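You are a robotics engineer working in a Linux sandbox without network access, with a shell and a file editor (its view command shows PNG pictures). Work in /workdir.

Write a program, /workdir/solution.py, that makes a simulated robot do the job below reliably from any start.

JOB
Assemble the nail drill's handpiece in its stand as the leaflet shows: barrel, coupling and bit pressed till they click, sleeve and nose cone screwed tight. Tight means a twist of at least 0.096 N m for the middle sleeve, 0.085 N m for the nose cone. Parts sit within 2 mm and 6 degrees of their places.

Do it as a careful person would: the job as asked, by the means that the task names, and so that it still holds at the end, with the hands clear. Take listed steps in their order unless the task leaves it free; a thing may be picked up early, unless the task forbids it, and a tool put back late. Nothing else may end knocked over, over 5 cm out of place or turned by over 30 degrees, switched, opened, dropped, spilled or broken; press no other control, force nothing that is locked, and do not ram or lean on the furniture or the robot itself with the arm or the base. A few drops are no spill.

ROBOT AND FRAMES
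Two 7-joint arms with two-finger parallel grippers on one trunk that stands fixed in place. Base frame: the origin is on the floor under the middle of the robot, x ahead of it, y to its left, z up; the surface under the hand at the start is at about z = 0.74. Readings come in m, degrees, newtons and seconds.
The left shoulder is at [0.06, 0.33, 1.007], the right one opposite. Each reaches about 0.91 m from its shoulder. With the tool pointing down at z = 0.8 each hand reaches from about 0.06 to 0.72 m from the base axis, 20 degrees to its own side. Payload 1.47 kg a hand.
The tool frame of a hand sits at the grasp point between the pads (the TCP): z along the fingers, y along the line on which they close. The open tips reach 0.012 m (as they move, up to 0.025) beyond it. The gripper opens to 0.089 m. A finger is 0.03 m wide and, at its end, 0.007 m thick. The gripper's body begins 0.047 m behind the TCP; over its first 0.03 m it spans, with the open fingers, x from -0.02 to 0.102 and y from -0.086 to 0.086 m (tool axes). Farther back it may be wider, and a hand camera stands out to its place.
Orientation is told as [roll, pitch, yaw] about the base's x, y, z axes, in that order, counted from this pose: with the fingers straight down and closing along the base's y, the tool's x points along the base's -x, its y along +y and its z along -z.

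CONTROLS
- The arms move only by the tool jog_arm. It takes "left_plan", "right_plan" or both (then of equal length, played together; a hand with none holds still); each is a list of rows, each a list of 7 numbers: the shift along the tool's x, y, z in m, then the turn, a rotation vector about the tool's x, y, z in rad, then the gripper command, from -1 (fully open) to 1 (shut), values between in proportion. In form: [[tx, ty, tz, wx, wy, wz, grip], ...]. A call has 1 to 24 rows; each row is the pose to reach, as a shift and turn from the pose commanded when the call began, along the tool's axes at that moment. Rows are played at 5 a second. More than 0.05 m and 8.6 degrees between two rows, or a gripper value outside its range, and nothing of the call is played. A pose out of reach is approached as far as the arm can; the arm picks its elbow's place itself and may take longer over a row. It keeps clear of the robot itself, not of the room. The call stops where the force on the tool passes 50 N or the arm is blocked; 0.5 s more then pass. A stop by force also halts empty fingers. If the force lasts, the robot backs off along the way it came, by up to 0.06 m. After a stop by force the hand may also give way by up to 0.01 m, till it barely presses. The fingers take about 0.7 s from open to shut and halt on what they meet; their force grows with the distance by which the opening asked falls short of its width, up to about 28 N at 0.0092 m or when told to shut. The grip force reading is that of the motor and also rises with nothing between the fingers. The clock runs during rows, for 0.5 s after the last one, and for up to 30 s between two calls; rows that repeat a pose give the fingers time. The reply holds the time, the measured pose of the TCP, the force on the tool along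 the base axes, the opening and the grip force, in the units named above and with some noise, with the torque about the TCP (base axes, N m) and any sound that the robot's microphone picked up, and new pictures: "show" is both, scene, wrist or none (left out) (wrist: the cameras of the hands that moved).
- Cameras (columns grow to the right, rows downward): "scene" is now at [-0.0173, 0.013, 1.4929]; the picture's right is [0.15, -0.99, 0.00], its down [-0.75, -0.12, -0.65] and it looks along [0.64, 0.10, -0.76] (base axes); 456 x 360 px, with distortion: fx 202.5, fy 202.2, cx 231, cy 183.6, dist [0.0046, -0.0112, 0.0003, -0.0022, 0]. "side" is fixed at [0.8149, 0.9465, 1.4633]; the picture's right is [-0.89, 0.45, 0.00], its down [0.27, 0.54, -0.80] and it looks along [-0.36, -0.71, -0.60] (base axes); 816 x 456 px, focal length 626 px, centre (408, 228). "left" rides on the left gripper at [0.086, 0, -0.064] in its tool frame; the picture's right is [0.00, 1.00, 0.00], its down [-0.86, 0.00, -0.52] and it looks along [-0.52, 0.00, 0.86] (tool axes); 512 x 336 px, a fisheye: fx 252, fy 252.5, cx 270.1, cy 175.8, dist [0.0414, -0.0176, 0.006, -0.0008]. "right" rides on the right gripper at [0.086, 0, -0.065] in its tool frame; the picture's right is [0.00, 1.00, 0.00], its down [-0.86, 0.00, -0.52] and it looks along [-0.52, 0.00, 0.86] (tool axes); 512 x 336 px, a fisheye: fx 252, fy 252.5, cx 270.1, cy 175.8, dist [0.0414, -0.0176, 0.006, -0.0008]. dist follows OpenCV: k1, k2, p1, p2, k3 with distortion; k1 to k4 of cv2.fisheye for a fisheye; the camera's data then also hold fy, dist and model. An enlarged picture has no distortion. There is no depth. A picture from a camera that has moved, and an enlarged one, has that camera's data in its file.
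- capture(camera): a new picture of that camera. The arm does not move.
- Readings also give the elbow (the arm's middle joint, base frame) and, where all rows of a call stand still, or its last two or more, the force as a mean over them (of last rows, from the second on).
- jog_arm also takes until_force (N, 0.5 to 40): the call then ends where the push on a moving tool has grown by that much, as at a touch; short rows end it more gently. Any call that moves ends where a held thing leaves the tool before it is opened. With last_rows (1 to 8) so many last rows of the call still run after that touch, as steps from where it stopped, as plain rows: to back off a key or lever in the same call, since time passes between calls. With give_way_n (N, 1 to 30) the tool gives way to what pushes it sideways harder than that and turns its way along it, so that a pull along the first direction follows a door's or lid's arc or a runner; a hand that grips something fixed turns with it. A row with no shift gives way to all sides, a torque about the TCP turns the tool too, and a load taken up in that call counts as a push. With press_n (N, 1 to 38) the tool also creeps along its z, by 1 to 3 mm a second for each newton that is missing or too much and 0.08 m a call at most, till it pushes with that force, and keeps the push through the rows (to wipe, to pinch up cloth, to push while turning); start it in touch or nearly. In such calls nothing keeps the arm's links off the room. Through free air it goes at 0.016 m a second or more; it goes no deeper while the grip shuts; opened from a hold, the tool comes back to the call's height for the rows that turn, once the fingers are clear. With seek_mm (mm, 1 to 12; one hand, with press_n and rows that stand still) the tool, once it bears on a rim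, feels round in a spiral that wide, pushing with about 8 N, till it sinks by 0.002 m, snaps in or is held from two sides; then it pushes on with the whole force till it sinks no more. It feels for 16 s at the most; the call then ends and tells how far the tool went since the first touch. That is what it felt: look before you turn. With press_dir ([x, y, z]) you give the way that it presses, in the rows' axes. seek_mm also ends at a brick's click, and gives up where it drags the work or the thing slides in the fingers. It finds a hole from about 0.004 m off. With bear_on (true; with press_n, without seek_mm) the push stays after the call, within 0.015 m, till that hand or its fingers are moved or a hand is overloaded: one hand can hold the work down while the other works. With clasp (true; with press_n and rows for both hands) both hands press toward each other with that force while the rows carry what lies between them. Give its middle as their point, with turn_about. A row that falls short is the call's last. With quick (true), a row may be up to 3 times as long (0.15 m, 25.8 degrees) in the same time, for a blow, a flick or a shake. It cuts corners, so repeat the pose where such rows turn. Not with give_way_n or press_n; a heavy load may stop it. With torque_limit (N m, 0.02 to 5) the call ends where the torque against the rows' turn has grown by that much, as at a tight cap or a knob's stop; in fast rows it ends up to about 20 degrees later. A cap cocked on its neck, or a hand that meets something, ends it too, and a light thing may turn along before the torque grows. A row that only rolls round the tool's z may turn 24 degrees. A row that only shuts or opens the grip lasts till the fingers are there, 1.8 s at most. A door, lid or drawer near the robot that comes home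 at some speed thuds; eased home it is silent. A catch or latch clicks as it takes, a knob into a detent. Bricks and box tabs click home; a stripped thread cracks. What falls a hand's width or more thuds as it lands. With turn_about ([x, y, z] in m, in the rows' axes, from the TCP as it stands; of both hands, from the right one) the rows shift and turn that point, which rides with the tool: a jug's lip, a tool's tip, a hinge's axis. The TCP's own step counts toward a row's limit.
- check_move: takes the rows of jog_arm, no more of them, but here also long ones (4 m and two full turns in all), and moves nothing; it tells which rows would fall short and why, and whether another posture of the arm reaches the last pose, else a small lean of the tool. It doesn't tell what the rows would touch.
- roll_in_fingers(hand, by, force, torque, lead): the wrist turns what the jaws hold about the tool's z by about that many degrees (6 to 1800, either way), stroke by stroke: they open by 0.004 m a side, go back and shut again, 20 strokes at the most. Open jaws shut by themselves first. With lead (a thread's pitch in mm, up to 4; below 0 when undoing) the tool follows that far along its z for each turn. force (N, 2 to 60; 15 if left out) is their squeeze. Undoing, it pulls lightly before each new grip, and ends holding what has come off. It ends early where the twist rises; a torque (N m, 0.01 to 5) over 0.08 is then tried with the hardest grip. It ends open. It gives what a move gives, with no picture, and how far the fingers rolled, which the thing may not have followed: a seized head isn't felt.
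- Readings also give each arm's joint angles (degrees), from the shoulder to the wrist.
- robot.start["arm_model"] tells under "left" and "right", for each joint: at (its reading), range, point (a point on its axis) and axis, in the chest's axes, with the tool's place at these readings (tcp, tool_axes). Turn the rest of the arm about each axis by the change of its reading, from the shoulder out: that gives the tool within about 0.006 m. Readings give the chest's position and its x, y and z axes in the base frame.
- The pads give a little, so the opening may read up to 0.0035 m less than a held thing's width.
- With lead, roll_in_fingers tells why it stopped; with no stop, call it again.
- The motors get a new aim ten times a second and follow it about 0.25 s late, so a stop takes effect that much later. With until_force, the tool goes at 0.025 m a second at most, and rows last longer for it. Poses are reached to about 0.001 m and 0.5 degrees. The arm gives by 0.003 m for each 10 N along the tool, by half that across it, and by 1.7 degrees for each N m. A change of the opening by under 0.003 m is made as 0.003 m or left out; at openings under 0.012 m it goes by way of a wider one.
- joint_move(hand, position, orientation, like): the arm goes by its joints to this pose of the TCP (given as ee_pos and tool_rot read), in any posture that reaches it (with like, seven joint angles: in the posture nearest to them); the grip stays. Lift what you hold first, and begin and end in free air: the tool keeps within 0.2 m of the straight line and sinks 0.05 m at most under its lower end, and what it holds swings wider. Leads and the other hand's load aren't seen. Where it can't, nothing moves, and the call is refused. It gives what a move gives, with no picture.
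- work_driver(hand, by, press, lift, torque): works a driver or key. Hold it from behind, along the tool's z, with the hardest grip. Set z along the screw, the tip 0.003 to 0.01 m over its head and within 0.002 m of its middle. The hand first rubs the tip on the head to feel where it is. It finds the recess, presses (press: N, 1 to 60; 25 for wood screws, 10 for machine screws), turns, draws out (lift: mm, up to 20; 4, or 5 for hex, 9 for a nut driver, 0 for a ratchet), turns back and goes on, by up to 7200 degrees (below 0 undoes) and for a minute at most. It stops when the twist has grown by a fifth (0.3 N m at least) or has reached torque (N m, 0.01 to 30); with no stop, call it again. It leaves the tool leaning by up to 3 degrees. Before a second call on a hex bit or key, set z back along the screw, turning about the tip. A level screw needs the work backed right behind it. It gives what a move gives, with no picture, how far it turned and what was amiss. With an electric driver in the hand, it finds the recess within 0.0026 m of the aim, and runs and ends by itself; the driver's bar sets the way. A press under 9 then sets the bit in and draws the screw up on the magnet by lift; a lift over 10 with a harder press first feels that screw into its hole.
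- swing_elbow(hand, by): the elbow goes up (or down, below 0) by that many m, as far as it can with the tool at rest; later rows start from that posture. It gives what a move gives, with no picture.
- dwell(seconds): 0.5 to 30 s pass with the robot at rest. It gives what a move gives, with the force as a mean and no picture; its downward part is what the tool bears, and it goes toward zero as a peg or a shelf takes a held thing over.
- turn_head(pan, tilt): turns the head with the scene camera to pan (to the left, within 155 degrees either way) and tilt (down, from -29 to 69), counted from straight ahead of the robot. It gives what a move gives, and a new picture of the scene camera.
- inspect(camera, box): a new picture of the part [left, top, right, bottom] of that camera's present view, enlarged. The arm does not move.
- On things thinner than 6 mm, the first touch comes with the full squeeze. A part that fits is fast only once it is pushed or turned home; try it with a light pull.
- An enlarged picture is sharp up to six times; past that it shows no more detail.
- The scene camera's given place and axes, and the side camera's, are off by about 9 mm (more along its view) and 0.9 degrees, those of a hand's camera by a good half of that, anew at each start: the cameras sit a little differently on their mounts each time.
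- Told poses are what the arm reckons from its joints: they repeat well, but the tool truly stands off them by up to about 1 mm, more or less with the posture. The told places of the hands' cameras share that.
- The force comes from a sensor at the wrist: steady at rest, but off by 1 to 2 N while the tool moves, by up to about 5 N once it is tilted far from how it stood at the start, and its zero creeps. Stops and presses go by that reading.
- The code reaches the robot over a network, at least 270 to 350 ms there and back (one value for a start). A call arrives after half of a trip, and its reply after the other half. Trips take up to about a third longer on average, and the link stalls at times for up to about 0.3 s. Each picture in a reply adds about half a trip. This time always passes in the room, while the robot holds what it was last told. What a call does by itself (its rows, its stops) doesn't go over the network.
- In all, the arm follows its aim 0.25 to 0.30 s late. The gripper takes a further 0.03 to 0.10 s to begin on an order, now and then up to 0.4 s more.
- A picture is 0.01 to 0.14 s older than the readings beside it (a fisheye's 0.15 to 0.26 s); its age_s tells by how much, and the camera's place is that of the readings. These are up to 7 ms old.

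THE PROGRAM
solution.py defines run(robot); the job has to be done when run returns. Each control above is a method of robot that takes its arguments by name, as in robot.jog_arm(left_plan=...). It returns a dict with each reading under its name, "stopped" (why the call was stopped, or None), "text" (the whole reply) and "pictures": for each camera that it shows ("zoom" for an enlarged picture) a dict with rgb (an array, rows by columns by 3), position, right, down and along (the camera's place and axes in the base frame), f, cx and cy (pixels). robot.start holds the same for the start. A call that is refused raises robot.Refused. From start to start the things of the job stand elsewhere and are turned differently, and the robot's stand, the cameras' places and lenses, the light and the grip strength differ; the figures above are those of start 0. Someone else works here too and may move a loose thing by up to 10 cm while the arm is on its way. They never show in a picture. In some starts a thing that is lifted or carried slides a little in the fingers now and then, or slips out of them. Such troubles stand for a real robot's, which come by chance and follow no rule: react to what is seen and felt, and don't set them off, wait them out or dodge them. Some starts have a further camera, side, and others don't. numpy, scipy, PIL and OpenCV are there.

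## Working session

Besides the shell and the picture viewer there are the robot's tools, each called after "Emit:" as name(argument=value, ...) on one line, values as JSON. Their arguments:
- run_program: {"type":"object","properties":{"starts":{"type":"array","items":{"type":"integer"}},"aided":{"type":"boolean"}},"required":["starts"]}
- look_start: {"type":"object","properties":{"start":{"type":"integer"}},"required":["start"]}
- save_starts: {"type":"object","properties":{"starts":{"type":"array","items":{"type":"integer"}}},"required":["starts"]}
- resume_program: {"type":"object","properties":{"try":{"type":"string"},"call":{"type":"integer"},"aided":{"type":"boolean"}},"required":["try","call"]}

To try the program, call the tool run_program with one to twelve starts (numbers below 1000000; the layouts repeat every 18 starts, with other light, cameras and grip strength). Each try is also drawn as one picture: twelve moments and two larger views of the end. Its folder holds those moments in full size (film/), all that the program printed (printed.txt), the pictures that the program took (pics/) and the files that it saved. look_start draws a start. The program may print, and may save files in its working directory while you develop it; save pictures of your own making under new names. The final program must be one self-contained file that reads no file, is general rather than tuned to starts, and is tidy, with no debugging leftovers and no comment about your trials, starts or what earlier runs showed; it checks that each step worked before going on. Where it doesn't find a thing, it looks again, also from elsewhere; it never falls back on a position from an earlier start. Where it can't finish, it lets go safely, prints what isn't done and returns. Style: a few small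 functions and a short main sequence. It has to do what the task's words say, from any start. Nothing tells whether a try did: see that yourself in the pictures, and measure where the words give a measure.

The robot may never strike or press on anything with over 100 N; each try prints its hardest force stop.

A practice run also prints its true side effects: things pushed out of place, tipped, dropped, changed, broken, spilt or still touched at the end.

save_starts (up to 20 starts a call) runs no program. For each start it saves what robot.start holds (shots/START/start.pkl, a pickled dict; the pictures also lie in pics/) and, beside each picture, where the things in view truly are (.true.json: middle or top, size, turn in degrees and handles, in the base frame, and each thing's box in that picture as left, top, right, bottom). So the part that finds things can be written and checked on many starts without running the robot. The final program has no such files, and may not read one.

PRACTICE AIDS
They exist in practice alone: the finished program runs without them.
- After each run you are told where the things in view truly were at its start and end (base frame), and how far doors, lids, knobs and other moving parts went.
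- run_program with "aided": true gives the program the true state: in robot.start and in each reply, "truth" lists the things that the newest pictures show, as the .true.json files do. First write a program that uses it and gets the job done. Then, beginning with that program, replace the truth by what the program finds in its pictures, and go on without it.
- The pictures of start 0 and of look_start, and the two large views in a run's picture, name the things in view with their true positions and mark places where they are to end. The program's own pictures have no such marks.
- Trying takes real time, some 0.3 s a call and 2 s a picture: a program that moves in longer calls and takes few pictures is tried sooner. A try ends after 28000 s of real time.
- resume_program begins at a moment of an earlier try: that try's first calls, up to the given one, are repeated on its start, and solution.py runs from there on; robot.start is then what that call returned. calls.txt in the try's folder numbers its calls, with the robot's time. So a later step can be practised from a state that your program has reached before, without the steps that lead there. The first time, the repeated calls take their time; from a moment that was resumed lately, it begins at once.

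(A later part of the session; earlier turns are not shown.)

```bash
cd /workdir && cat dev/10_geom.py dev/20_arm.py
```

```text
import contextlib
import itertools
import operator
import re

import cv2
import numpy as np
from scipy.ndimage import binary_fill_holes
from scipy.optimize import least_squares
from scipy.spatial.distance import cdist
from scipy.spatial.transform import Rotation

MM = 0.001
UP = np.array([0.0, 0.0, 1.0])
TOOL_DOWN = np.diag([-1.0, 1.0, -1.0])
RANDOM = np.random.default_rng(0)
norm, first, last = np.linalg.norm, operator.itemgetter(0), operator.itemgetter(-1)


class Trouble(Exception):
    """A step did not work out."""


class Refusal(Trouble):
    """The robot did not carry a call out."""


# ---------------------------------------------------------------- geometry

def unit(v):
    return np.asarray(v, float) / norm(v, axis=-1, keepdims=True)


def heading(azimuth, elevation=0.0):
    a, e = np.radians(azimuth), np.radians(elevation)
    return np.array([np.cos(a) * np.cos(e), np.sin(a) * np.cos(e), np.sin(e)])


def azimuth_of(v):
    return np.degrees(np.arctan2(v[1], v[0]))


def angle(a, b):
    return np.degrees(np.arccos(np.clip(unit(a) @ unit(b), -1, 1)))


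def pose(place=(0, 0, 0), axes=np.eye(3)):
    matrix = np.eye(4)
    matrix[:3, :3], matrix[:3, 3] = axes, place
    return matrix


def turn(axis, degrees):
    return pose(axes=Rotation.from_rotvec(np.radians(degrees) * unit(axis)).as_matrix())


def twist(six):
    """The pose for a shift and a rotation vector."""
    return pose(six[:3], Rotation.from_rotvec(six[3:6]).as_matrix())


def along(place, axis, toward=(0.8, 0.6, 0.01)):
    """The pose at a place whose z is the axis and whose x points as nearly as it can toward a direction."""
    y = unit(np.cross(axis, toward))
    return pose(place, np.column_stack([np.cross(y, unit(axis)), y, unit(axis)]))


def inverse(matrix):
    return np.linalg.inv(matrix)


def apply(matrix, points):
    """Points moved by one pose or by each of several."""
    points = np.asarray(points, float)
    shift = matrix[..., :3, 3]
    return points @ np.swapaxes(matrix[..., :3, :3], -1, -2) + (shift[..., None, :] if points.ndim > 1 else shift)


def grid(*ranges):
    return np.array(list(itertools.product(*ranges)), float)


def rings(section, count):
    """Points all round the z axis for each (radius, height)."""
    turns = np.linspace(0, 2 * np.pi, count, endpoint=False)
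    return np.array([(r * np.cos(a), r * np.sin(a), z) for r, z in section for a in turns])


def rim(half, margin=0.0, count=12):
    """Points all round a rectangle."""
    corners = np.array([(-1, -1, 0), (1, -1, 0), (1, 1, 0), (-1, 1, 0)]) * (half + margin)
    return np.concatenate([np.linspace(a, b, count, endpoint=False) for a, b in zip(corners, np.roll(corners, -1, 0))])

# ---------------------------------------------------------------- solids and clearance

class Solid:
    """A box (three half sizes) or a cylinder (radius, half length) that the hands keep off."""

    def __init__(self, where, *half):
        self.where, self.into, self.half = where, inverse(where), half

    def distance(self, points):
        x, y, z = np.moveaxis(apply(self.into, points), -1, 0)
        spans = (np.hypot(x, y), abs(z)) if len(self.half) == 2 else (abs(x), abs(y), abs(z))
        return np.max([span - half for span, half in zip(spans, self.half)], 0)

    def corners(self, margin):
        half = np.add(self.half, margin)
        return apply(self.where, grid(*np.outer(half, [-1, 1])) if len(half) == 3 else rings([half, half * [1, -1]], 16))


def clearance(solids, points, radii):
    """For each set of balls, its least distance from the solids."""
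    least = np.full(len(points), 1.0)
    for solid in solids:
        least = np.minimum(least, (solid.distance(points) - radii).min(1))
    return least


def fingertip(opening):
    """How far the tips reach beyond the TCP: the fingers swing on 55 mm links."""
    return np.sqrt(0.055 ** 2 - (opening / 2 - 0.0089) ** 2) - 0.030


def finger_balls(opening):
    """Balls (x, y, z, radius) in the tool frame that fill the two fingers."""
    rim = [(x, 3.5) for x in (-11.3, -5.5, 0, 5.5, 11.3)] + [(x, z) for x in (-11.5, 0, 11.5) for z in (9, 15, 22, 30)]
    balls = [(x, 3.5, back, 3.5) for x, back in rim] + [(x, 9, back, 4) for x in (-4, 4) for back in (13, 20, 28)]
    balls += [(0, 13, 44, 13), (0, 29, 56, 12), (0, 38, 68, 12)]
    return np.array([(x * MM, side * (opening / 2 + y * MM), fingertip(opening) - back * MM, r * MM)
                     for x, y, back, r in balls for side in (-1, 1)])


HAND_BALLS = MM * np.array(
    [(0, y, -72, 28) for y in (-28, 0, 28)] + [(0, y, -108, 37) for y in (-17, 17)]
    + [(0, 0, z, 46) for z in (-150, -195, -240)] + [(0, y, -150, 15) for y in (-52, 52)]
    + [(88, 0, -70, 27), (55, 0, -92, 17), (52, 0, -112, 15), (-42, 0, -90, 19), (-42, 0, -108, 19)])


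def hand_solids(tool, opening):
    """What a hand hides from a camera, and the room that it takes."""
    tip = fingertip(opening)
    solids = [Solid(tool @ pose([0, 0, -0.16]), 0.035, 0.048, 0.113), Solid(tool @ pose([0.088, 0, -0.088]), 0.018, 0.018, 0.018)]
    for side in (-1, 1):
        for out, back, half in ((3.5, 19, (15, 3.5, 19)), (9.5, 27, (8, 3.5, 19)), (20, 57, (13, 20, 18))):
            solids.append(Solid(tool @ pose([0, side * (opening / 2 + out * MM), tip - back * MM]), *np.multiply(half, MM)))
    return solids


# ---------------------------------------------------------------- arms

class Chain:
    """The kinematics of one arm, for many postures at once."""

    EASY = np.radians([0, 20, 0, 95, 0, 60, 0])
    STRAIN = np.array([0.3, 0.3, 0.6, 0.6, 0.3, 0.2, 0.12])
    LEAST_BEND = np.radians(25)  # of the elbow

    def __init__(self, model, chest):
        self.zero, self.limits = np.radians(model["at"]), np.radians(model["range"])
        self.points, self.axes = apply(chest, model["point"]), unit(model["axis"]) @ chest[:3, :3].T
        self.tool = chest @ pose(model["tcp"], Rotation.from_matrix(np.transpose(model["tool_axes"])).as_matrix())

    def forward(self, joints):
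        """The tool's poses, and a point on each joint's axis with its direction."""
        link, points, axes = np.tile(np.eye(4), (len(joints), 1, 1)), [], []
        for point, axis, turned in zip(self.points, self.axes, (joints - self.zero).T):
            points.append(apply(link, point))
            axes.append(link[:, :3, :3] @ axis)
            step = np.tile(np.eye(4), (len(joints), 1, 1))
            step[:, :3, :3] = Rotation.from_rotvec(turned[:, None] * axis).as_matrix()
            step[:, :3, 3] = point - step[:, :3, :3] @ point
            link = link @ step
        return link @ self.tool, np.stack(points, 1), np.stack(axes, 1)

    def solve(self, goals, joints, steps=25):
        """Postures near the given ones that reach the goals, and whether they do."""
        low, high = self.limits[:, 0] + 0.17, self.limits[:, 1] - 0.17
        low[3] = self.LEAST_BEND
        for step in range(steps):
            tool, points, axes = self.forward(joints)
            spin = Rotation.from_matrix(goals[:, :3, :3] @ tool[:, :3, :3].transpose(0, 2, 1)).as_rotvec()
            error = np.hstack([goals[:, :3, 3] - tool[:, :3, 3], 0.3 * spin])
            rates = np.concatenate([np.cross(axes, tool[:, None, :3, 3] - points), 0.3 * axes], 2)
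            if step == 0:
                joints = joints + np.outer((spin * axes[:, 6]).sum(1), np.eye(7)[6])
                continue
            change = (rates @ np.linalg.solve(rates.transpose(0, 2, 1) @ rates + 3e-4 * np.eye(6), error[..., None]))[..., 0]
            joints = joints + change / np.maximum(1, 2.5 * abs(change).max(1, keepdims=True))
            joints[:, 6] = (joints[:, 6] + np.pi) % (2 * np.pi) - np.pi
            joints[:, :6] = np.clip(joints[:, :6], low[:6], high[:6])
        return joints, (norm(error, axis=1) < 0.5 * MM) & (abs(joints[:, 6]) < high[6])

    def balls(self, joints):
        """Middles and radii of balls that fill the wrist and the forearm."""
        tool, points, axes = self.forward(joints)
        wrist, elbow = points[:, 5], points[:, 3]
        forearm = axes[:, 4] * ((elbow - wrist) * axes[:, 4]).sum(1, keepdims=True)
        middles = [wrist + share * forearm for share in (0, 0.2, 0.4, 0.6, 0.8)] + [(wrist + points[:, 6]) / 2, elbow]
        return np.stack(middles, 1), np.array([0.068, 0.068, 0.06, 0.055, 0.055, 0.055, 0.075])

    def postures(self, goals, solids):
        """The easiest posture for each goal and its strain, which is infinite where there is none."""
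        reach = goals[:, :3, 3] - 0.25 * goals[:, :3, 2] - self.points[0]
        seeds = np.radians([[0, 20, 0, 95, 0, 60, 0], [-25, 25, 25, 95, 90, 50, 0], [25, 25, -25, 95, -90, 50, 0],
                            [25, 25, -25, 95, 90, 50, 0], [-25, 25, 25, 95, -90, 50, 0]])
        joints = np.tile(seeds, (len(goals), 1))
        joints[:, 0] += np.repeat(np.arctan2(reach[:, 1], reach[:, 0]) * self.axes[0, 2], len(seeds))
        joints, reached = self.solve(np.repeat(goals, len(seeds), 0), joints)
        middles, radii = self.balls(joints)
        droop = np.maximum(0, 1.05 - middles[:, -1, 2])
        strain = (joints - self.EASY) ** 2 @ self.STRAIN + 8 * np.maximum(0, 0.75 - joints[:, 3]) + 30 * droop
        strain[~reached | (clearance(solids, middles, radii) < 0.02) | (droop > 0.1)] = np.inf
        best = np.arange(len(goals)) * len(seeds) + strain.reshape(len(goals), -1).argmin(1)
        return joints[best], strain[best]


class Rig:
    """The robot with its latest readings."""

    def __init__(self, robot):
        self.robot, self.readings, self.clicks = robot, dict(robot.start), 0
        self.left, self.right = Arm(self, "left", 1), Arm(self, "right", -1)
        self.left.other, self.right.other = self.right, self.left
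        self.arms = [self.left, self.right]

    def call(self, control, **arguments):
        try:
            reply = getattr(self.robot, control)(**arguments)
        except self.robot.Refused as refusal:
            raise Refusal(f"{control} was refused: {refusal}") from refusal
        self.readings.update(reply)
        self.clicks += bool(re.search("heard.*(snap|click)", reply["text"]))
        if any(arm.held is not None and arm.opening < 1.2 * MM for arm in self.arms):
            raise Trouble("a part slipped out of the fingers")
        return reply


class Arm:
    OPEN = 0.0888
    CAMERA = pose([0.086, 0, -0.0645], np.transpose([[0, 1, 0], [-0.8565, 0, -0.5161], [-0.5161, 0, 0.8565]]))

    def __init__(self, rig, name, side):
        start = rig.readings
        self.rig, self.name, self.side, self.other = rig, name, side, None
        self.chain = Chain(start["arm_model"][name], pose(start["chest position"], np.transpose(start["chest axes"])))
        self.lens = start["pictures"][name]
        self.mount_error, self.white = np.eye(4), np.ones(3)
        self.asked, self.rest = self.OPEN, pose([0.33, side * 0.42, 1.0], TOOL_DOWN)
        self.held, self.load, self.source = None, np.zeros((0, 4)), None

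    def reading(self, key):
        return np.array(self.rig.readings[f"{self.name}_{key}"], float)

    @property
    def tool(self):
        axes = Rotation.from_euler("xyz", self.reading("tool_rot"), degrees=True).as_matrix() @ TOOL_DOWN
        return pose(self.reading("ee_pos"), axes)

    @property
    def joints(self):
        return np.radians(self.reading("joint angles"))

    @property
    def opening(self):
        return float(self.reading("width"))

    def solids(self):
        middles, radii = self.chain.balls(self.joints[None])
        return hand_solids(self.tool, self.opening) + [Solid(pose(m), r, r) for m, r in zip(middles[0], radii)]

    def room(self, tools, solids):
        """How far the hand, with what it holds, stays from the solids at each of the tool poses."""
        balls = np.vstack([finger_balls(self.opening), HAND_BALLS, self.load])
        return clearance(solids, apply(tools, balls[:, :3]), balls[:, 3])

    def jog(self, *goals, opening=None, pace=0.035, hold=0, **options):
        """Moves the tool in straight lines through the goals; hold repeats the last one."""
        self.asked = self.asked if opening is None else opening
        grip = float(np.clip(1 - 2 * self.asked / self.OPEN, -1, 1))
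        path = [self.tool]
        for goal in goals or path[:1]:
            way = inverse(path[-1]) @ goal
            whole = np.r_[way[:3, 3], Rotation.from_matrix(way[:3, :3]).as_rotvec()]
            count = int(max(1, np.ceil(norm(whole[:3]) / pace), np.ceil(norm(whole[3:]) / 0.12)))
            path += [path[-1] @ twist(whole * step / count) for step in range(1, count + 1)]
        path += path[-1:] * hold
        for done in range(1, len(path), 24):
            ways = inverse(self.tool) @ np.array(path[done:done + 24])
            rows = np.column_stack([ways[:, :3, 3], Rotation.from_matrix(ways[:, :3, :3]).as_rotvec(), [grip] * len(ways)])
            reply = self.rig.call("jog_arm", **{f"{self.name}_plan": rows.tolist()}, **options)
            if reply["stopped"]:
                break
        return reply

    def shifted(self, shift):
        return pose(shift) @ self.tool

    def swing(self, joints):
        """Goes to a posture along the straight line between the joint angles, in shorter steps where one is refused."""
        stride, steps = 0.9, np.inf
        while steps > 1:
            steps = max(1, np.ceil((abs(joints - self.joints) * [1, 1, 1, 1, 0.7, 0.7, 0.2]).max() / stride))
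            before, posture = self.joints, self.joints + (joints - self.joints) / steps
            tool = self.chain.forward(posture[None])[0][0]
            orientation = Rotation.from_matrix(tool[:3, :3] @ TOOL_DOWN).as_euler("xyz", degrees=True)
            try:
                self.rig.call("joint_move", hand=self.name, position=tool[:3, 3].tolist(),
                              orientation=orientation.tolist(), like=np.degrees(posture).tolist())
            except Refusal:
                stride, steps = stride / 2, np.inf
                if stride > 0.1:
                    continue
            if steps > 1 and norm(joints - self.joints) > norm(joints - before) - 0.02:
                raise Trouble(f"the {self.name} arm does not get on")

    def travel(self, goal, joints, solids):
        """Goes to a pose in free air, lifting and drawing back as far as the way needs; tells whether there was a way."""
        ends = np.array([self.tool, goal])
        for up, back in ((0, 0), (0.04, 0), (0.09, 0.02), (0.04, 0.05), (0.15, 0.06), (0.09, 0.1), (0.22, 0.1), (0.15, 0.17), (0.26, 0.25)):
            raised = ends.copy()
            raised[:, 2, 3] = np.maximum(ends[:, 2, 3], ends[:, 2, 3].min() + up)
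            raised[:, 0, 3] -= np.clip(ends[:, 0, 3] - 0.4, 0, back)
            postures, reached = self.chain.solve(raised, np.array([self.joints, joints]))
            path = np.linspace(*postures, 30)
            rises = np.concatenate([np.linspace(end, top, 8) for end, top in zip(ends, raised)])
            if (reached.all() and self.room(self.chain.forward(path)[0], solids).min() > 0.02
                    and clearance(solids, *self.chain.balls(path)).min() > 0.015
                    and self.room(rises, solids).min() > min(0.008, self.room(ends, solids).min() - MM)):
                break
        else:
            return False
        if norm(raised[0] - ends[0]) > MM:
            self.jog(raised[0])
        self.swing(postures[1])
        if norm(raised[1] - ends[1]) > MM:
            self.jog(goal)
        return True

    def withdraw(self, solids):
        """Takes a hand that is close to something a little way toward more room."""
        if self.room(self.tool[None], solids)[0] < 0.02:
            ways = [np.linspace(self.tool, self.shifted(0.04 * unit(way)), 9)[1:] for way in grid(*[(-1, 0, 1)] * 3) if way.any()]
            self.jog(max(ways, key=lambda way: self.room(way, solids).min() + self.room(way, solids).mean())[-1], pace=0.01)

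    def reach(self, goals, solids, costs=0.0, room=0.025):
        """Goes to the easiest of several poses, by way of the resting place if need be, and tells which one it was."""
        goals, solids = np.array(goals), solids + self.other.solids()
        joints, strain = self.chain.postures(goals, solids)
        strain = strain + costs + 0.1 * abs(joints - self.joints).max(1)
        strain[self.room(goals, solids) < room] = np.inf
        easiest = np.argsort(strain)[:min(8, np.isfinite(strain).sum())]
        for detour in (False, True) if len(easiest) else ():
            if detour:
                self.withdraw(solids)
                self.travel(self.rest, self.chain.postures(self.rest[None], solids)[0][0], solids)
            for best in easiest:
                if self.travel(goals[best], joints[best], solids):
                    return best
        raise Trouble(f"the {self.name} hand cannot get there")

    def looks(self, target, direction, distance, rolls=range(0, 360, 45)):
        """Tool poses from which the camera, standing off in a direction, sees the target clear of the fingers."""
        camera = along(target + distance * direction, -direction, -UP) @ turn(UP, -90)
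        return [camera @ turn(UP, roll) @ turn([1, 0, 0], -8) @ inverse(self.CAMERA) for roll in rolls]

    def sees(self, target):
        """Whether the camera looks at a point from nearby and from the side."""
        camera = self.tool @ self.CAMERA
        sight = target - camera[:3, 3]
        return norm(sight) < 0.26 and angle(sight, camera[:3, 2]) < 25 and abs(unit(sight)[2]) < 0.45

    def picture(self, target, size):
        """An enlarged picture, some size across, of a point."""
        x, y, z = apply(inverse(self.tool @ self.mount_error @ self.CAMERA), target)
        off = np.arctan2(np.hypot(x, y), z)
        off *= 1 + np.polyval([*self.lens["dist"][::-1], 0], off ** 2)
        middle = [self.lens["cx"], self.lens["cy"]] + self.lens["f"] * off * unit([x, y])
        half = np.clip(self.lens["f"] * np.arctan(size / 2 / norm([x, y, z])), 43, 165)
        middle = np.clip(middle, half, np.subtract(self.lens["rgb"].shape[1::-1], half))
        box = np.r_[middle - half, middle + half].round().astype(int).tolist()
        shot = self.rig.call("inspect", camera=self.name, box=box)["pictures"]["zoom"]
        return View(shot, self.tool @ self.mount_error @ inverse(self.tool), self.white)
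```

```bash
cd /workdir && cat dev/30_vision.py dev/40_parts.py
```

```text
# ---------------------------------------------------------------- pictures

class View:
    """An undistorted picture, the pose of the camera that took it, and the colour in which that sees white.
    Edges in the ignored pixels are no evidence of anything."""

    def __init__(self, shot, correction=np.eye(4), white=1.0):
        axes = Rotation.from_matrix(np.column_stack([shot["right"], shot["down"], shot["along"]])).as_matrix()
        self.camera = correction @ pose(shot["position"], axes)
        self.rgb, self.white = np.asarray(shot["rgb"], np.float32), white
        self.focal, self.centre = shot["f"], np.array([shot["cx"], shot["cy"]]) - 0.5
        self.ignored, self.blurred = np.zeros(self.rgb.shape[:2], bool), {}

    @property
    def eye(self):
        return self.camera[:3, 3]

    def pixels(self, points):
        local = apply(inverse(self.camera), points)
        return self.centre + self.focal * local[..., :2] / np.maximum(local[..., 2:], 1e-6)

    def ground(self, height):
        """For each pixel, where its ray meets a level plane."""
        rows, columns = np.indices(self.rgb.shape[:2])
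        rays = np.dstack([columns - self.centre[0], rows - self.centre[1], np.full(rows.shape, self.focal)])
        rays = rays @ self.camera[:3, :3].T
        return self.eye + rays * (height - self.eye[2]) / np.minimum(rays[..., 2:], -1e-3)

    def colours(self, points):
        return sample(self.rgb, self.pixels(points)[None])[0]

    def cover(self, solids, margin):
        """The pixels that solids take up, with a margin round them."""
        mask = np.zeros(self.rgb.shape[:2], np.uint8)
        for solid in solids:
            corners = solid.corners(margin)
            corners = corners[(corners - self.eye) @ self.camera[:3, 2] > 0.02]
            if len(corners):
                cv2.fillConvexPoly(mask, cv2.convexHull(self.pixels(corners).round().astype(np.int32)), 1)
        return mask > 0

    def edges(self, level):
        """The vectors of the crisp edges, not those of shadows, cut to lengths of about 1 and blurred by 2 ** level pixels."""
        if not self.blurred:
            vectors = edge_vectors(self.rgb)
            power = norm(vectors, axis=2) + 1e-6
            crisp = 1.45 * np.maximum(0, power - cv2.GaussianBlur(power, (0, 0), 3)) / (power + 0.3 + 3 * np.median(power))
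            self.blurred[0] = vectors * (crisp * ~self.ignored / power)[..., None]
        if level not in self.blurred:
            self.blurred[level] = cv2.GaussianBlur(self.blurred[0], (0, 0), 0.6 * 2 ** level) * 2 ** (level - 1)
        return self.blurred[level]


def edge_vectors(rgb):
    """Each pixel's edge as a vector at twice its normal's angle, so that dark to light counts like light to dark."""
    image = cv2.GaussianBlur(np.sqrt(rgb + 6), (0, 0), 0.9)
    dx, dy = cv2.Sobel(image, -1, 1, 0), cv2.Sobel(image, -1, 0, 1)
    return np.dstack([(dx * dx - dy * dy).sum(2), (2 * dx * dy).sum(2)])


def sample(image, pixels):
    """The image's values at a table of pixels; zero outside."""
    return cv2.remap(image, np.clip(pixels, -9, 9000).astype(np.float32), None, cv2.INTER_LINEAR)


class Shape:
    """A body of revolution about z: its section as a closed row of (radius, height) in mm."""

    def __init__(self, *section):
        self.section = np.array(section, float) * MM
        self.radius, self.length = self.section.max(0)
        self.inside = np.zeros((int(self.length * 1e4) + 3, int(self.radius * 1e4) + 3), np.uint8)
        cv2.fillPoly(self.inside, [np.round(self.section * 1e4 + [0, 1]).astype(np.int32)], 255)
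        self.inside = cv2.erode(self.inside, np.ones((3, 3)))

    def middle(self, where):
        return apply(where, [0, 0, self.length / 2])

    def visible(self, points, where, eye, blinds):
        """Which of its own points neither the body nor the blinds hide from an eye."""
        sight = points[:, None] + unit(apply(inverse(where), eye) - points)[:, None] * np.geomspace(0.3 * MM, 0.1, 30)[:, None]
        hidden = sample(self.inside, np.dstack([norm(sight[..., :2], axis=2) * 1e4, sight[..., 2] * 1e4 + 1])).any(1)
        return ~hidden & (clearance(blinds, apply(where, sight[:, 10:]), 0) > 0)

    def outline(self, where, eye, blinds=(), count=300):
        """Points on the rims and flanks that an eye sees, and the directions of these lines."""
        local = apply(inverse(where), eye)
        facing, starts, ends = np.arctan2(local[1], local[0]), self.section, np.roll(self.section, -1, 0)
        spacing = (np.pi * starts[:, 0].sum() + 2 * self.length) / count
        marks = []
        for (r0, z0), (r1, z1) in zip(starts, ends):
            marks += [(r0, z0, a, 0, 0, 1) for a in np.linspace(0, 2 * np.pi, int(2 * np.pi * r0 / spacing), endpoint=False)]
            limb = (r0 + (r1 - r0) * (local[2] - z0) / (z1 - z0)) / np.hypot(*local[:2]) if z1 > z0 else 2
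            if abs(limb) < 1:
                marks += [(r0 + t * (r1 - r0), z0 + t * (z1 - z0), facing + side * np.arccos(limb), r1 - r0, z1 - z0, 0)
                          for t in np.arange(0.25 * spacing, z1 - z0, 0.5 * spacing) / (z1 - z0) for side in (-1, 1)]
        r, z, a, outward, upward, around = np.array(marks).T
        points = np.column_stack([r * np.cos(a), r * np.sin(a), z])
        lines = np.column_stack([outward * np.cos(a) - around * np.sin(a), outward * np.sin(a) + around * np.cos(a), upward])
        seen = self.visible(points, where, eye, blinds)
        return apply(where, points[seen]), unit(lines[seen]) @ where[:3, :3].T


class Match:
    """How well lines in space lie on the edges of a view, for many small motions of them. Points that crowd count less."""

    def __init__(self, view, points, lines, middle):
        within = ((view.pixels(points) > 0) & (view.pixels(points) < view.ignored.shape[::-1])).all(1)
        points, lines = points[within], lines[within]
        self.view, self.at = view, view.pixels(points)
        weights = 1 / np.maximum(0, 1 - cdist(self.at, self.at) / 6).sum(1)
        self.count = weights @ (1 - 0.5 * view.ignored[tuple(self.at.T[::-1].astype(int))])
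        dx, dy = unit(view.pixels(points + 1e-4 * lines) - self.at + 1e-9).T
        self.normals = (weights * [dy * dy - dx * dx, -2 * dx * dy]).T.astype(np.float32)
        motions = [np.broadcast_to(e, points.shape) for e in np.eye(3)] + [np.cross(e, points - middle) for e in np.eye(3)]
        self.rates = np.array([(view.pixels(points + 1e-5 * m) - self.at).ravel() / 1e-5 for m in motions])

    def sums(self, motions, vagueness=np.zeros((1, 6))):
        """The summed fit for each motion, on edges blurred to suit motions as large as the vague ones."""
        if not self.count:
            return np.zeros(len(motions))
        level = int(np.clip(np.log2(1e-3 + 0.35 * np.sqrt(np.mean((vagueness @ self.rates) ** 2))) + 0.5, 0, 4))
        pixels = self.at + (motions @ self.rates).reshape(len(motions), -1, 2)
        return sample(self.view.edges(level), pixels).reshape(len(motions), -1) @ self.normals.ravel()


def align(outline, where, middle, views, spread, apparent=np.inf, rounds=12, tries=400):
    """Moves a pose, by about the rows of spread (shift and turn about the middle) but in the pictures by no more than
    about the apparent distance, till its outline lies on their edges. Gives it with the share of the outline found."""
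    spread = np.array(spread, float)
    found, scatter = np.zeros(len(spread)), None
    for _ in range(3):
        base, moved = found, pose(middle) @ twist(found @ spread) @ pose(-middle) @ where
        matches = [Match(view, *outline(moved, view.eye), middle + found @ spread[:, :3]) for view in views]
        count = max(20, sum(match.count for match in matches))
        if scatter is None:
            effects = np.hstack([spread @ m.rates * norm(middle - m.view.eye) / m.view.focal / apparent for m in matches])
            scatter = inverse(np.eye(len(spread)) + effects @ effects.T / count)
        for _ in range(rounds // 3):
            guesses = RANDOM.multivariate_normal(found, scatter, tries)
            scores = sum(match.sums((guesses - base) @ spread, (guesses[:30] - found) @ spread) for match in matches) / count
            elite = guesses[np.argsort(0.002 * (guesses ** 2).sum(1) - scores)[:tries // 16]]
            scatter = 0.8 * np.cov(elite.T) + 0.2 * np.outer(*[elite.mean(0) - found] * 2) + 0.06 * scatter
            found = elite.mean(0)
    score = sum(match.sums((found - base)[None] @ spread)[0] for match in matches) / count
    return pose(middle) @ twist(found @ spread) @ pose(-middle) @ where, float(score)


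def fit(shape, where, views, shift, tilt=0.0, rise=None, blinds=(), **effort):
    """Aligns a shape that may be off by a shift (a rise, if that differs) and a tilt in degrees."""
    spread = [[shift, 0, 0, 0, 0, 0], [0, shift, 0, 0, 0, 0], [0, 0, shift if rise is None else rise, 0, 0, 0]]
    spread += [[0, 0, 0, *np.radians(tilt) * axis] for axis in where[:3, :2].T if tilt]
    return align(lambda at, eye: shape.outline(at, eye, blinds), where, shape.middle(where), views, spread, **effort)


def fit_lines(loops, where, views, shift, yaw):
    """Aligns closed rows of points that may be off by a level shift and by a turn in degrees about the upright."""
    points = np.concatenate([(loop + np.roll(loop, -1, 0)) / 2 for loop in loops])
    lines = np.concatenate([unit(loop - np.roll(loop, -1, 0)) for loop in loops])
    spread = np.diag([shift, shift, 0, 0, 0, np.radians(yaw)])[[0, 1, 5]]
    return align(lambda at, _: (apply(at, points), lines @ at[:3, :3].T), where, where[:3, 3], views, spread, rounds=18)

# ---------------------------------------------------------------- the kit

class Part(Shape):
    """A part of the handpiece, in mm: grip is the stretch that the pads may take, and mark a colour with the stretch
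    of the section that shows it. Its foot is in its host once it is lower than entry, and home at seat, both counted
    from the stand's foot; the fingers may leave it the slack above that. A snug part has to be pushed, tight is the
    twist that a thread needs, and clear is the least share of the outline that pictures show."""

    def __init__(self, name, section, grip=(0, 0), mark=None, host=None, entry=0, seat=0, slack=0,
                 snug=False, clicks=False, tight=0, clear=0.27):
        super().__init__(*section)
        self.name, self.mark, self.host, self.clear = name, mark, host, clear
        self.snug, self.clicks, self.tight = snug or clicks, clicks, tight
        self.grip, self.entry, self.seat, self.slack = np.multiply(grip, MM), entry * MM, seat * MM, slack * MM
        self.bands = []
        for (r0, z0), (r1, z1) in zip(self.section, self.section[1:]):
            if z1 > z0 and self.bands and abs(max(r0, r1) - self.bands[-1][0]) < 0.9 * MM:
                self.bands[-1] = (max(r0, r1, self.bands[-1][0]), self.bands[-1][1], z1)
            elif z1 > z0:
                self.bands.append((max(r0, r1), z0, z1))
        self.width = 2 * max((r for r, z0, z1 in self.bands if z0 < self.grip[1] and z1 > self.grip[0]), default=0)

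    def solids(self, where):
        return [Solid(where @ pose([0, 0, (z0 + z1) / 2]), r, (z1 - z0) / 2) for r, z0, z1 in self.bands]

    def likeness(self, where, views, blinds):
        """From 0.4 to 1: whether the views show the part's colour where it belongs."""
        colour, *ends = self.mark
        points, hits = rings(MM * np.linspace(*ends, 5), 24), []
        for view in views:
            seen = self.visible(points, where, view.eye, blinds)
            rgb = view.colours(apply(where, points))[seen] + 5
            hits += list(COLOURS[colour](*(rgb / view.white).T / np.median(view.rgb[::8, ::8, 1])))
        return 0.4 + 0.6 * min(1.0, (sum(hits) + 2) / (0.5 * len(hits) + 3))


COLOURS = {"red": lambda r, g, b: (r > 1.3 * g) & (b > 0.8 * g), "blue": lambda r, g, b: b > 1.6 * r,
           "yellow": lambda r, g, b: (g > 1.85 * b) & (r > 0.9 * g) & ((r < 1.27 * g) | (g > 3.2 * b)),
           "brass": lambda r, g, b: (g > 1.6 * b) & (r > 1.13 * g), "black": lambda r, g, b: r + g + b < 1.3,
           "bare": lambda r, g, b: (r < 1.3 * g) & (b < 1.5 * r) & (r + g + b > 1.0)}

STAND = Part("stand", [(0, 0), (55, 0), (55, 12), (52, 15), (26, 15), (21, 18.2), (21, 39), (21, 42), (20, 43), (14.9, 43),
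                       (13.4, 41.5), (13.4, 39), (13.4, 15), (0, 15)])
BARREL = Part("barrel", [(0, 0), (11.5, 0), (13, 1.5), (13, 8), (13, 32), (13, 34), (13, 36), (13, 38), (13, 40), (13, 42),
                         (13, 44), (13, 46), (13, 52), (11.6, 52), (11.6, 59), (11, 60), (10.4, 60), (9.8, 59.3), (9.8, 12), (0, 12)],
              grip=(2, 52), mark=("red", (13, 10), (13, 50)), host=STAND, entry=37, seat=15, slack=3, clicks=True)
MOTOR = Part("motor", [(0, 0), (9, 0), (9.5, 0.6), (9.5, 6.4), (9.5, 17.7), (9.5, 43.8), (9.5, 59.1), (8.6, 60), (1.5, 60),
                       (1.5, 68.2), (0.8, 69), (0, 69)],
             grip=(1, 59), mark=("blue", (9.5, 19), (9.5, 42)), host=BARREL, entry=55, seat=27, slack=2)
COUPLING = Part("coupling", [(3, 0), (5.5, 0), (6, 0.5), (6, 17.5), (5.5, 18), (4.4, 18), (3.4, 17), (3.4, 9), (2, 9), (2, 1.1)],
                grip=(0.5, 17.5), mark=("yellow", (6, 2), (6, 16)), host=MOTOR, entry=93, seat=87, slack=2, clicks=True)
SLEEVE = Part("middle sleeve", [(12.2, 0), (13.5, 0), (13.5, 38), (12.5, 40), (9.8, 40), (9.8, 58.4), (9.8, 65.1), (9, 66),
                                (7.4, 66), (7.4, 63), (5, 63), (5, 40), (11.8, 30)],
              grip=(1, 38), mark=("red", (13.5, 2), (13.5, 36)), host=BARREL, entry=73.2, seat=67, slack=4, tight=0.096)
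BEARING = Part("bearing", [(3.8, 0), (6.5, 0), (7, 0.4), (7, 7.4), (6.5, 8), (6, 8), (4.4, 8), (3.8, 8), (3.3, 7.4), (3.3, 0.4)],
               grip=(0.4, 7.4), mark=("red", (4.8, 8), (5.6, 8)), host=SLEEVE, entry=131.7, seat=130, slack=1, snug=True)
SPINDLE = Part("spindle", [(0, 0), (2.2, 0), (3, 0.8), (3, 38), (5.5, 38), (5.5, 54.8), (4.5, 56), (2.5, 56), (1.5, 55),
                           (1.5, 42), (0, 42)],
               grip=(38, 55), mark=("brass", (5.5, 40), (5.5, 54)), host=SLEEVE, entry=104, seat=100)
RING = Part("lock ring", [(10.8, 0), (12, 0), (12.5, 0.6), (12.5, 17.4), (12, 18), (10.8, 18), (10.2, 17.4), (10.2, 0.6)],
            grip=(0.6, 17.4), mark=("black", (12.5, 2), (12.5, 16)), host=SLEEVE, entry=118, seat=107, slack=2)
CONE = Part("nose cone", [(10.8, 0), (11.9, 0), (12.5, 0.6), (12.5, 14), (7.7, 28.5), (7.2, 29), (5.9, 29), (5.9, 20),
                          (10.1, 8.5), (10.1, 0.6)],
            grip=(0.6, 14), mark=("bare", (12.2, 15), (8, 27.5)), host=SPINDLE, entry=131.2, seat=125, slack=4, tight=0.085, clear=0.19)
BIT = Part("bit", [(0, 0), (0.7, 0), (1.2, 0.6), (1.2, 21), (1.65, 21), (1.65, 23.7), (2.2, 24.2), (3.2, 25.2), (3.2, 38.4),
                   (2.4, 40), (0, 40)],
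           grip=(25, 38.5), mark=("brass", (3.2, 26), (3.2, 38)), host=CONE, entry=151, seat=142, clicks=True, clear=0.19)
LEAFLET_ORDER = [BARREL, MOTOR, COUPLING, SLEEVE, BEARING, SPINDLE, RING, CONE, BIT]
PITCH = 1.0  # of both threads, in mm
SLACK_COUPLING = 90.6 * MM  # the height that the coupling passes freely only if its wide bore is on the shaft
TOLERANCE = 1.6 * MM  # by which a part that is home may seem off its seat

# The lesson board's half sizes, and its holders as x, y from its middle, radius and height in mm.
BOARD = np.array([0.1, 0.28, 0.0045])
BOARD_TINT = np.array([0.93, 1.0, 1.12])
HOLDERS = {MOTOR: (50, 235, 14.2, 12), COUPLING: (50, 165, 1.4, 7), SLEEVE: (50, 100, 18.2, 7), BARREL: (-35, 165, 17.5, 8),
           BEARING: (50, -100, 4.7, 7), SPINDLE: (50, -165, 7.7, 22), RING: (50, -235, 8.5, 5.5), CONE: (-35, -130, 8.5, 5.5),
           BIT: (-35, -200, 5.7, 13)}
STAND_FOOT = 3 * MM
HOLDER_LINES = [MM * (rings([(radius, height)], int(4 * radius)) + [x, y, 0]) for x, y, radius, height in HOLDERS.values()]
BOARD_LINES = HOLDER_LINES + [rim(BOARD, -inset * MM, 40) for inset in (0.2, 2.1, 5.4, 7.2)]
# The leaflet's half sizes, and how it leans back from the middle of its lower edge.
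LEAFLET = np.array([0.15, 0.21, 0])
LEAFLET_LEAN = turn([0, 1, 0], -62) @ pose([LEAFLET[0], 0, 0])
LEAFLET_LINES = [apply(LEAFLET_LEAN, rim(LEAFLET, 0, 100))]


class Bench:
    """What has been seen on the table. The board's pose is that of its top, the leaflet's that of its lower edge.
    Loose parts have a pose, fitted ones a height over the stand's foot, and lost ones the place where they last were.
    Shunned are the tool poses from which the part now wanted could not be taken."""

    def __init__(self):
        self.table, self.stand, self.board, self.leaflet = 0.74, None, None, None
        self.clutter, self.loose, self.fitted, self.lost, self.shunned = [], {}, {STAND: 0.0}, {}, []

    def layer(self, height):
        return Solid(pose([0.8, 0, self.table + height - 0.1]), 0.6, 1.0, 0.1)

    def surfaces(self):
        """What a part can lie on: the table, the board and the stand's base."""
        return [self.layer(0), Solid(self.board @ pose([0, 0, -BOARD[2]]), *BOARD), STAND.solids(self.stand)[0]]

    def holder(self, part):
        return apply(self.board, MM * np.r_[HOLDERS[part][:2], 0])

    def holders(self):
        return [Solid(pose(self.holder(part) + height * MM / 2 * UP), radius * MM, height * MM / 2)
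                for part, (_, _, radius, height) in HOLDERS.items()]

    def on_axis(self, height):
        return self.stand[:3, 3] + height * UP

    def stack(self, without=None):
        """The stand's neck and what is fitted."""
        return [solid for part, height in self.fitted.items() if part is not without
                for solid in part.solids(pose(self.on_axis(height)))[part is STAND:]]

    def things(self, without=None):
        loose = [solid for part, where in self.loose.items() if part is not without for solid in part.solids(where)]
        leaflet = Solid(self.leaflet @ LEAFLET_LEAN @ pose([0, 0, -0.03]), *LEAFLET[:2], 0.03)
        return [leaflet] + self.holders() + self.clutter + self.stack(without) + loose

    def solids(self, without=None):
        return [self.layer(0.15)] if self.board is None else self.surfaces() + self.things(without)

    def floor(self, place):
        """The point of the surfaces that is under a place."""
        tops = [solid.where[2, 3] + solid.half[-1] for solid in self.surfaces() if solid.distance(np.r_[place[:2], solid.where[2, 3]]) < 0]
        return np.r_[place[:2], max(tops, default=self.table)]

    def top(self):
        return max(height + part.length for part, height in self.fitted.items())

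    def drop(self, part):
        """How far a part has to come down from where it is lined up over the stack."""
        return self.top() + 0.014 - part.seat

    def lose(self, part, place):
        self.loose.pop(part, None)
        self.fitted.pop(part, None)
        self.lost[part] = self.floor(place) + 0.015 * UP
```

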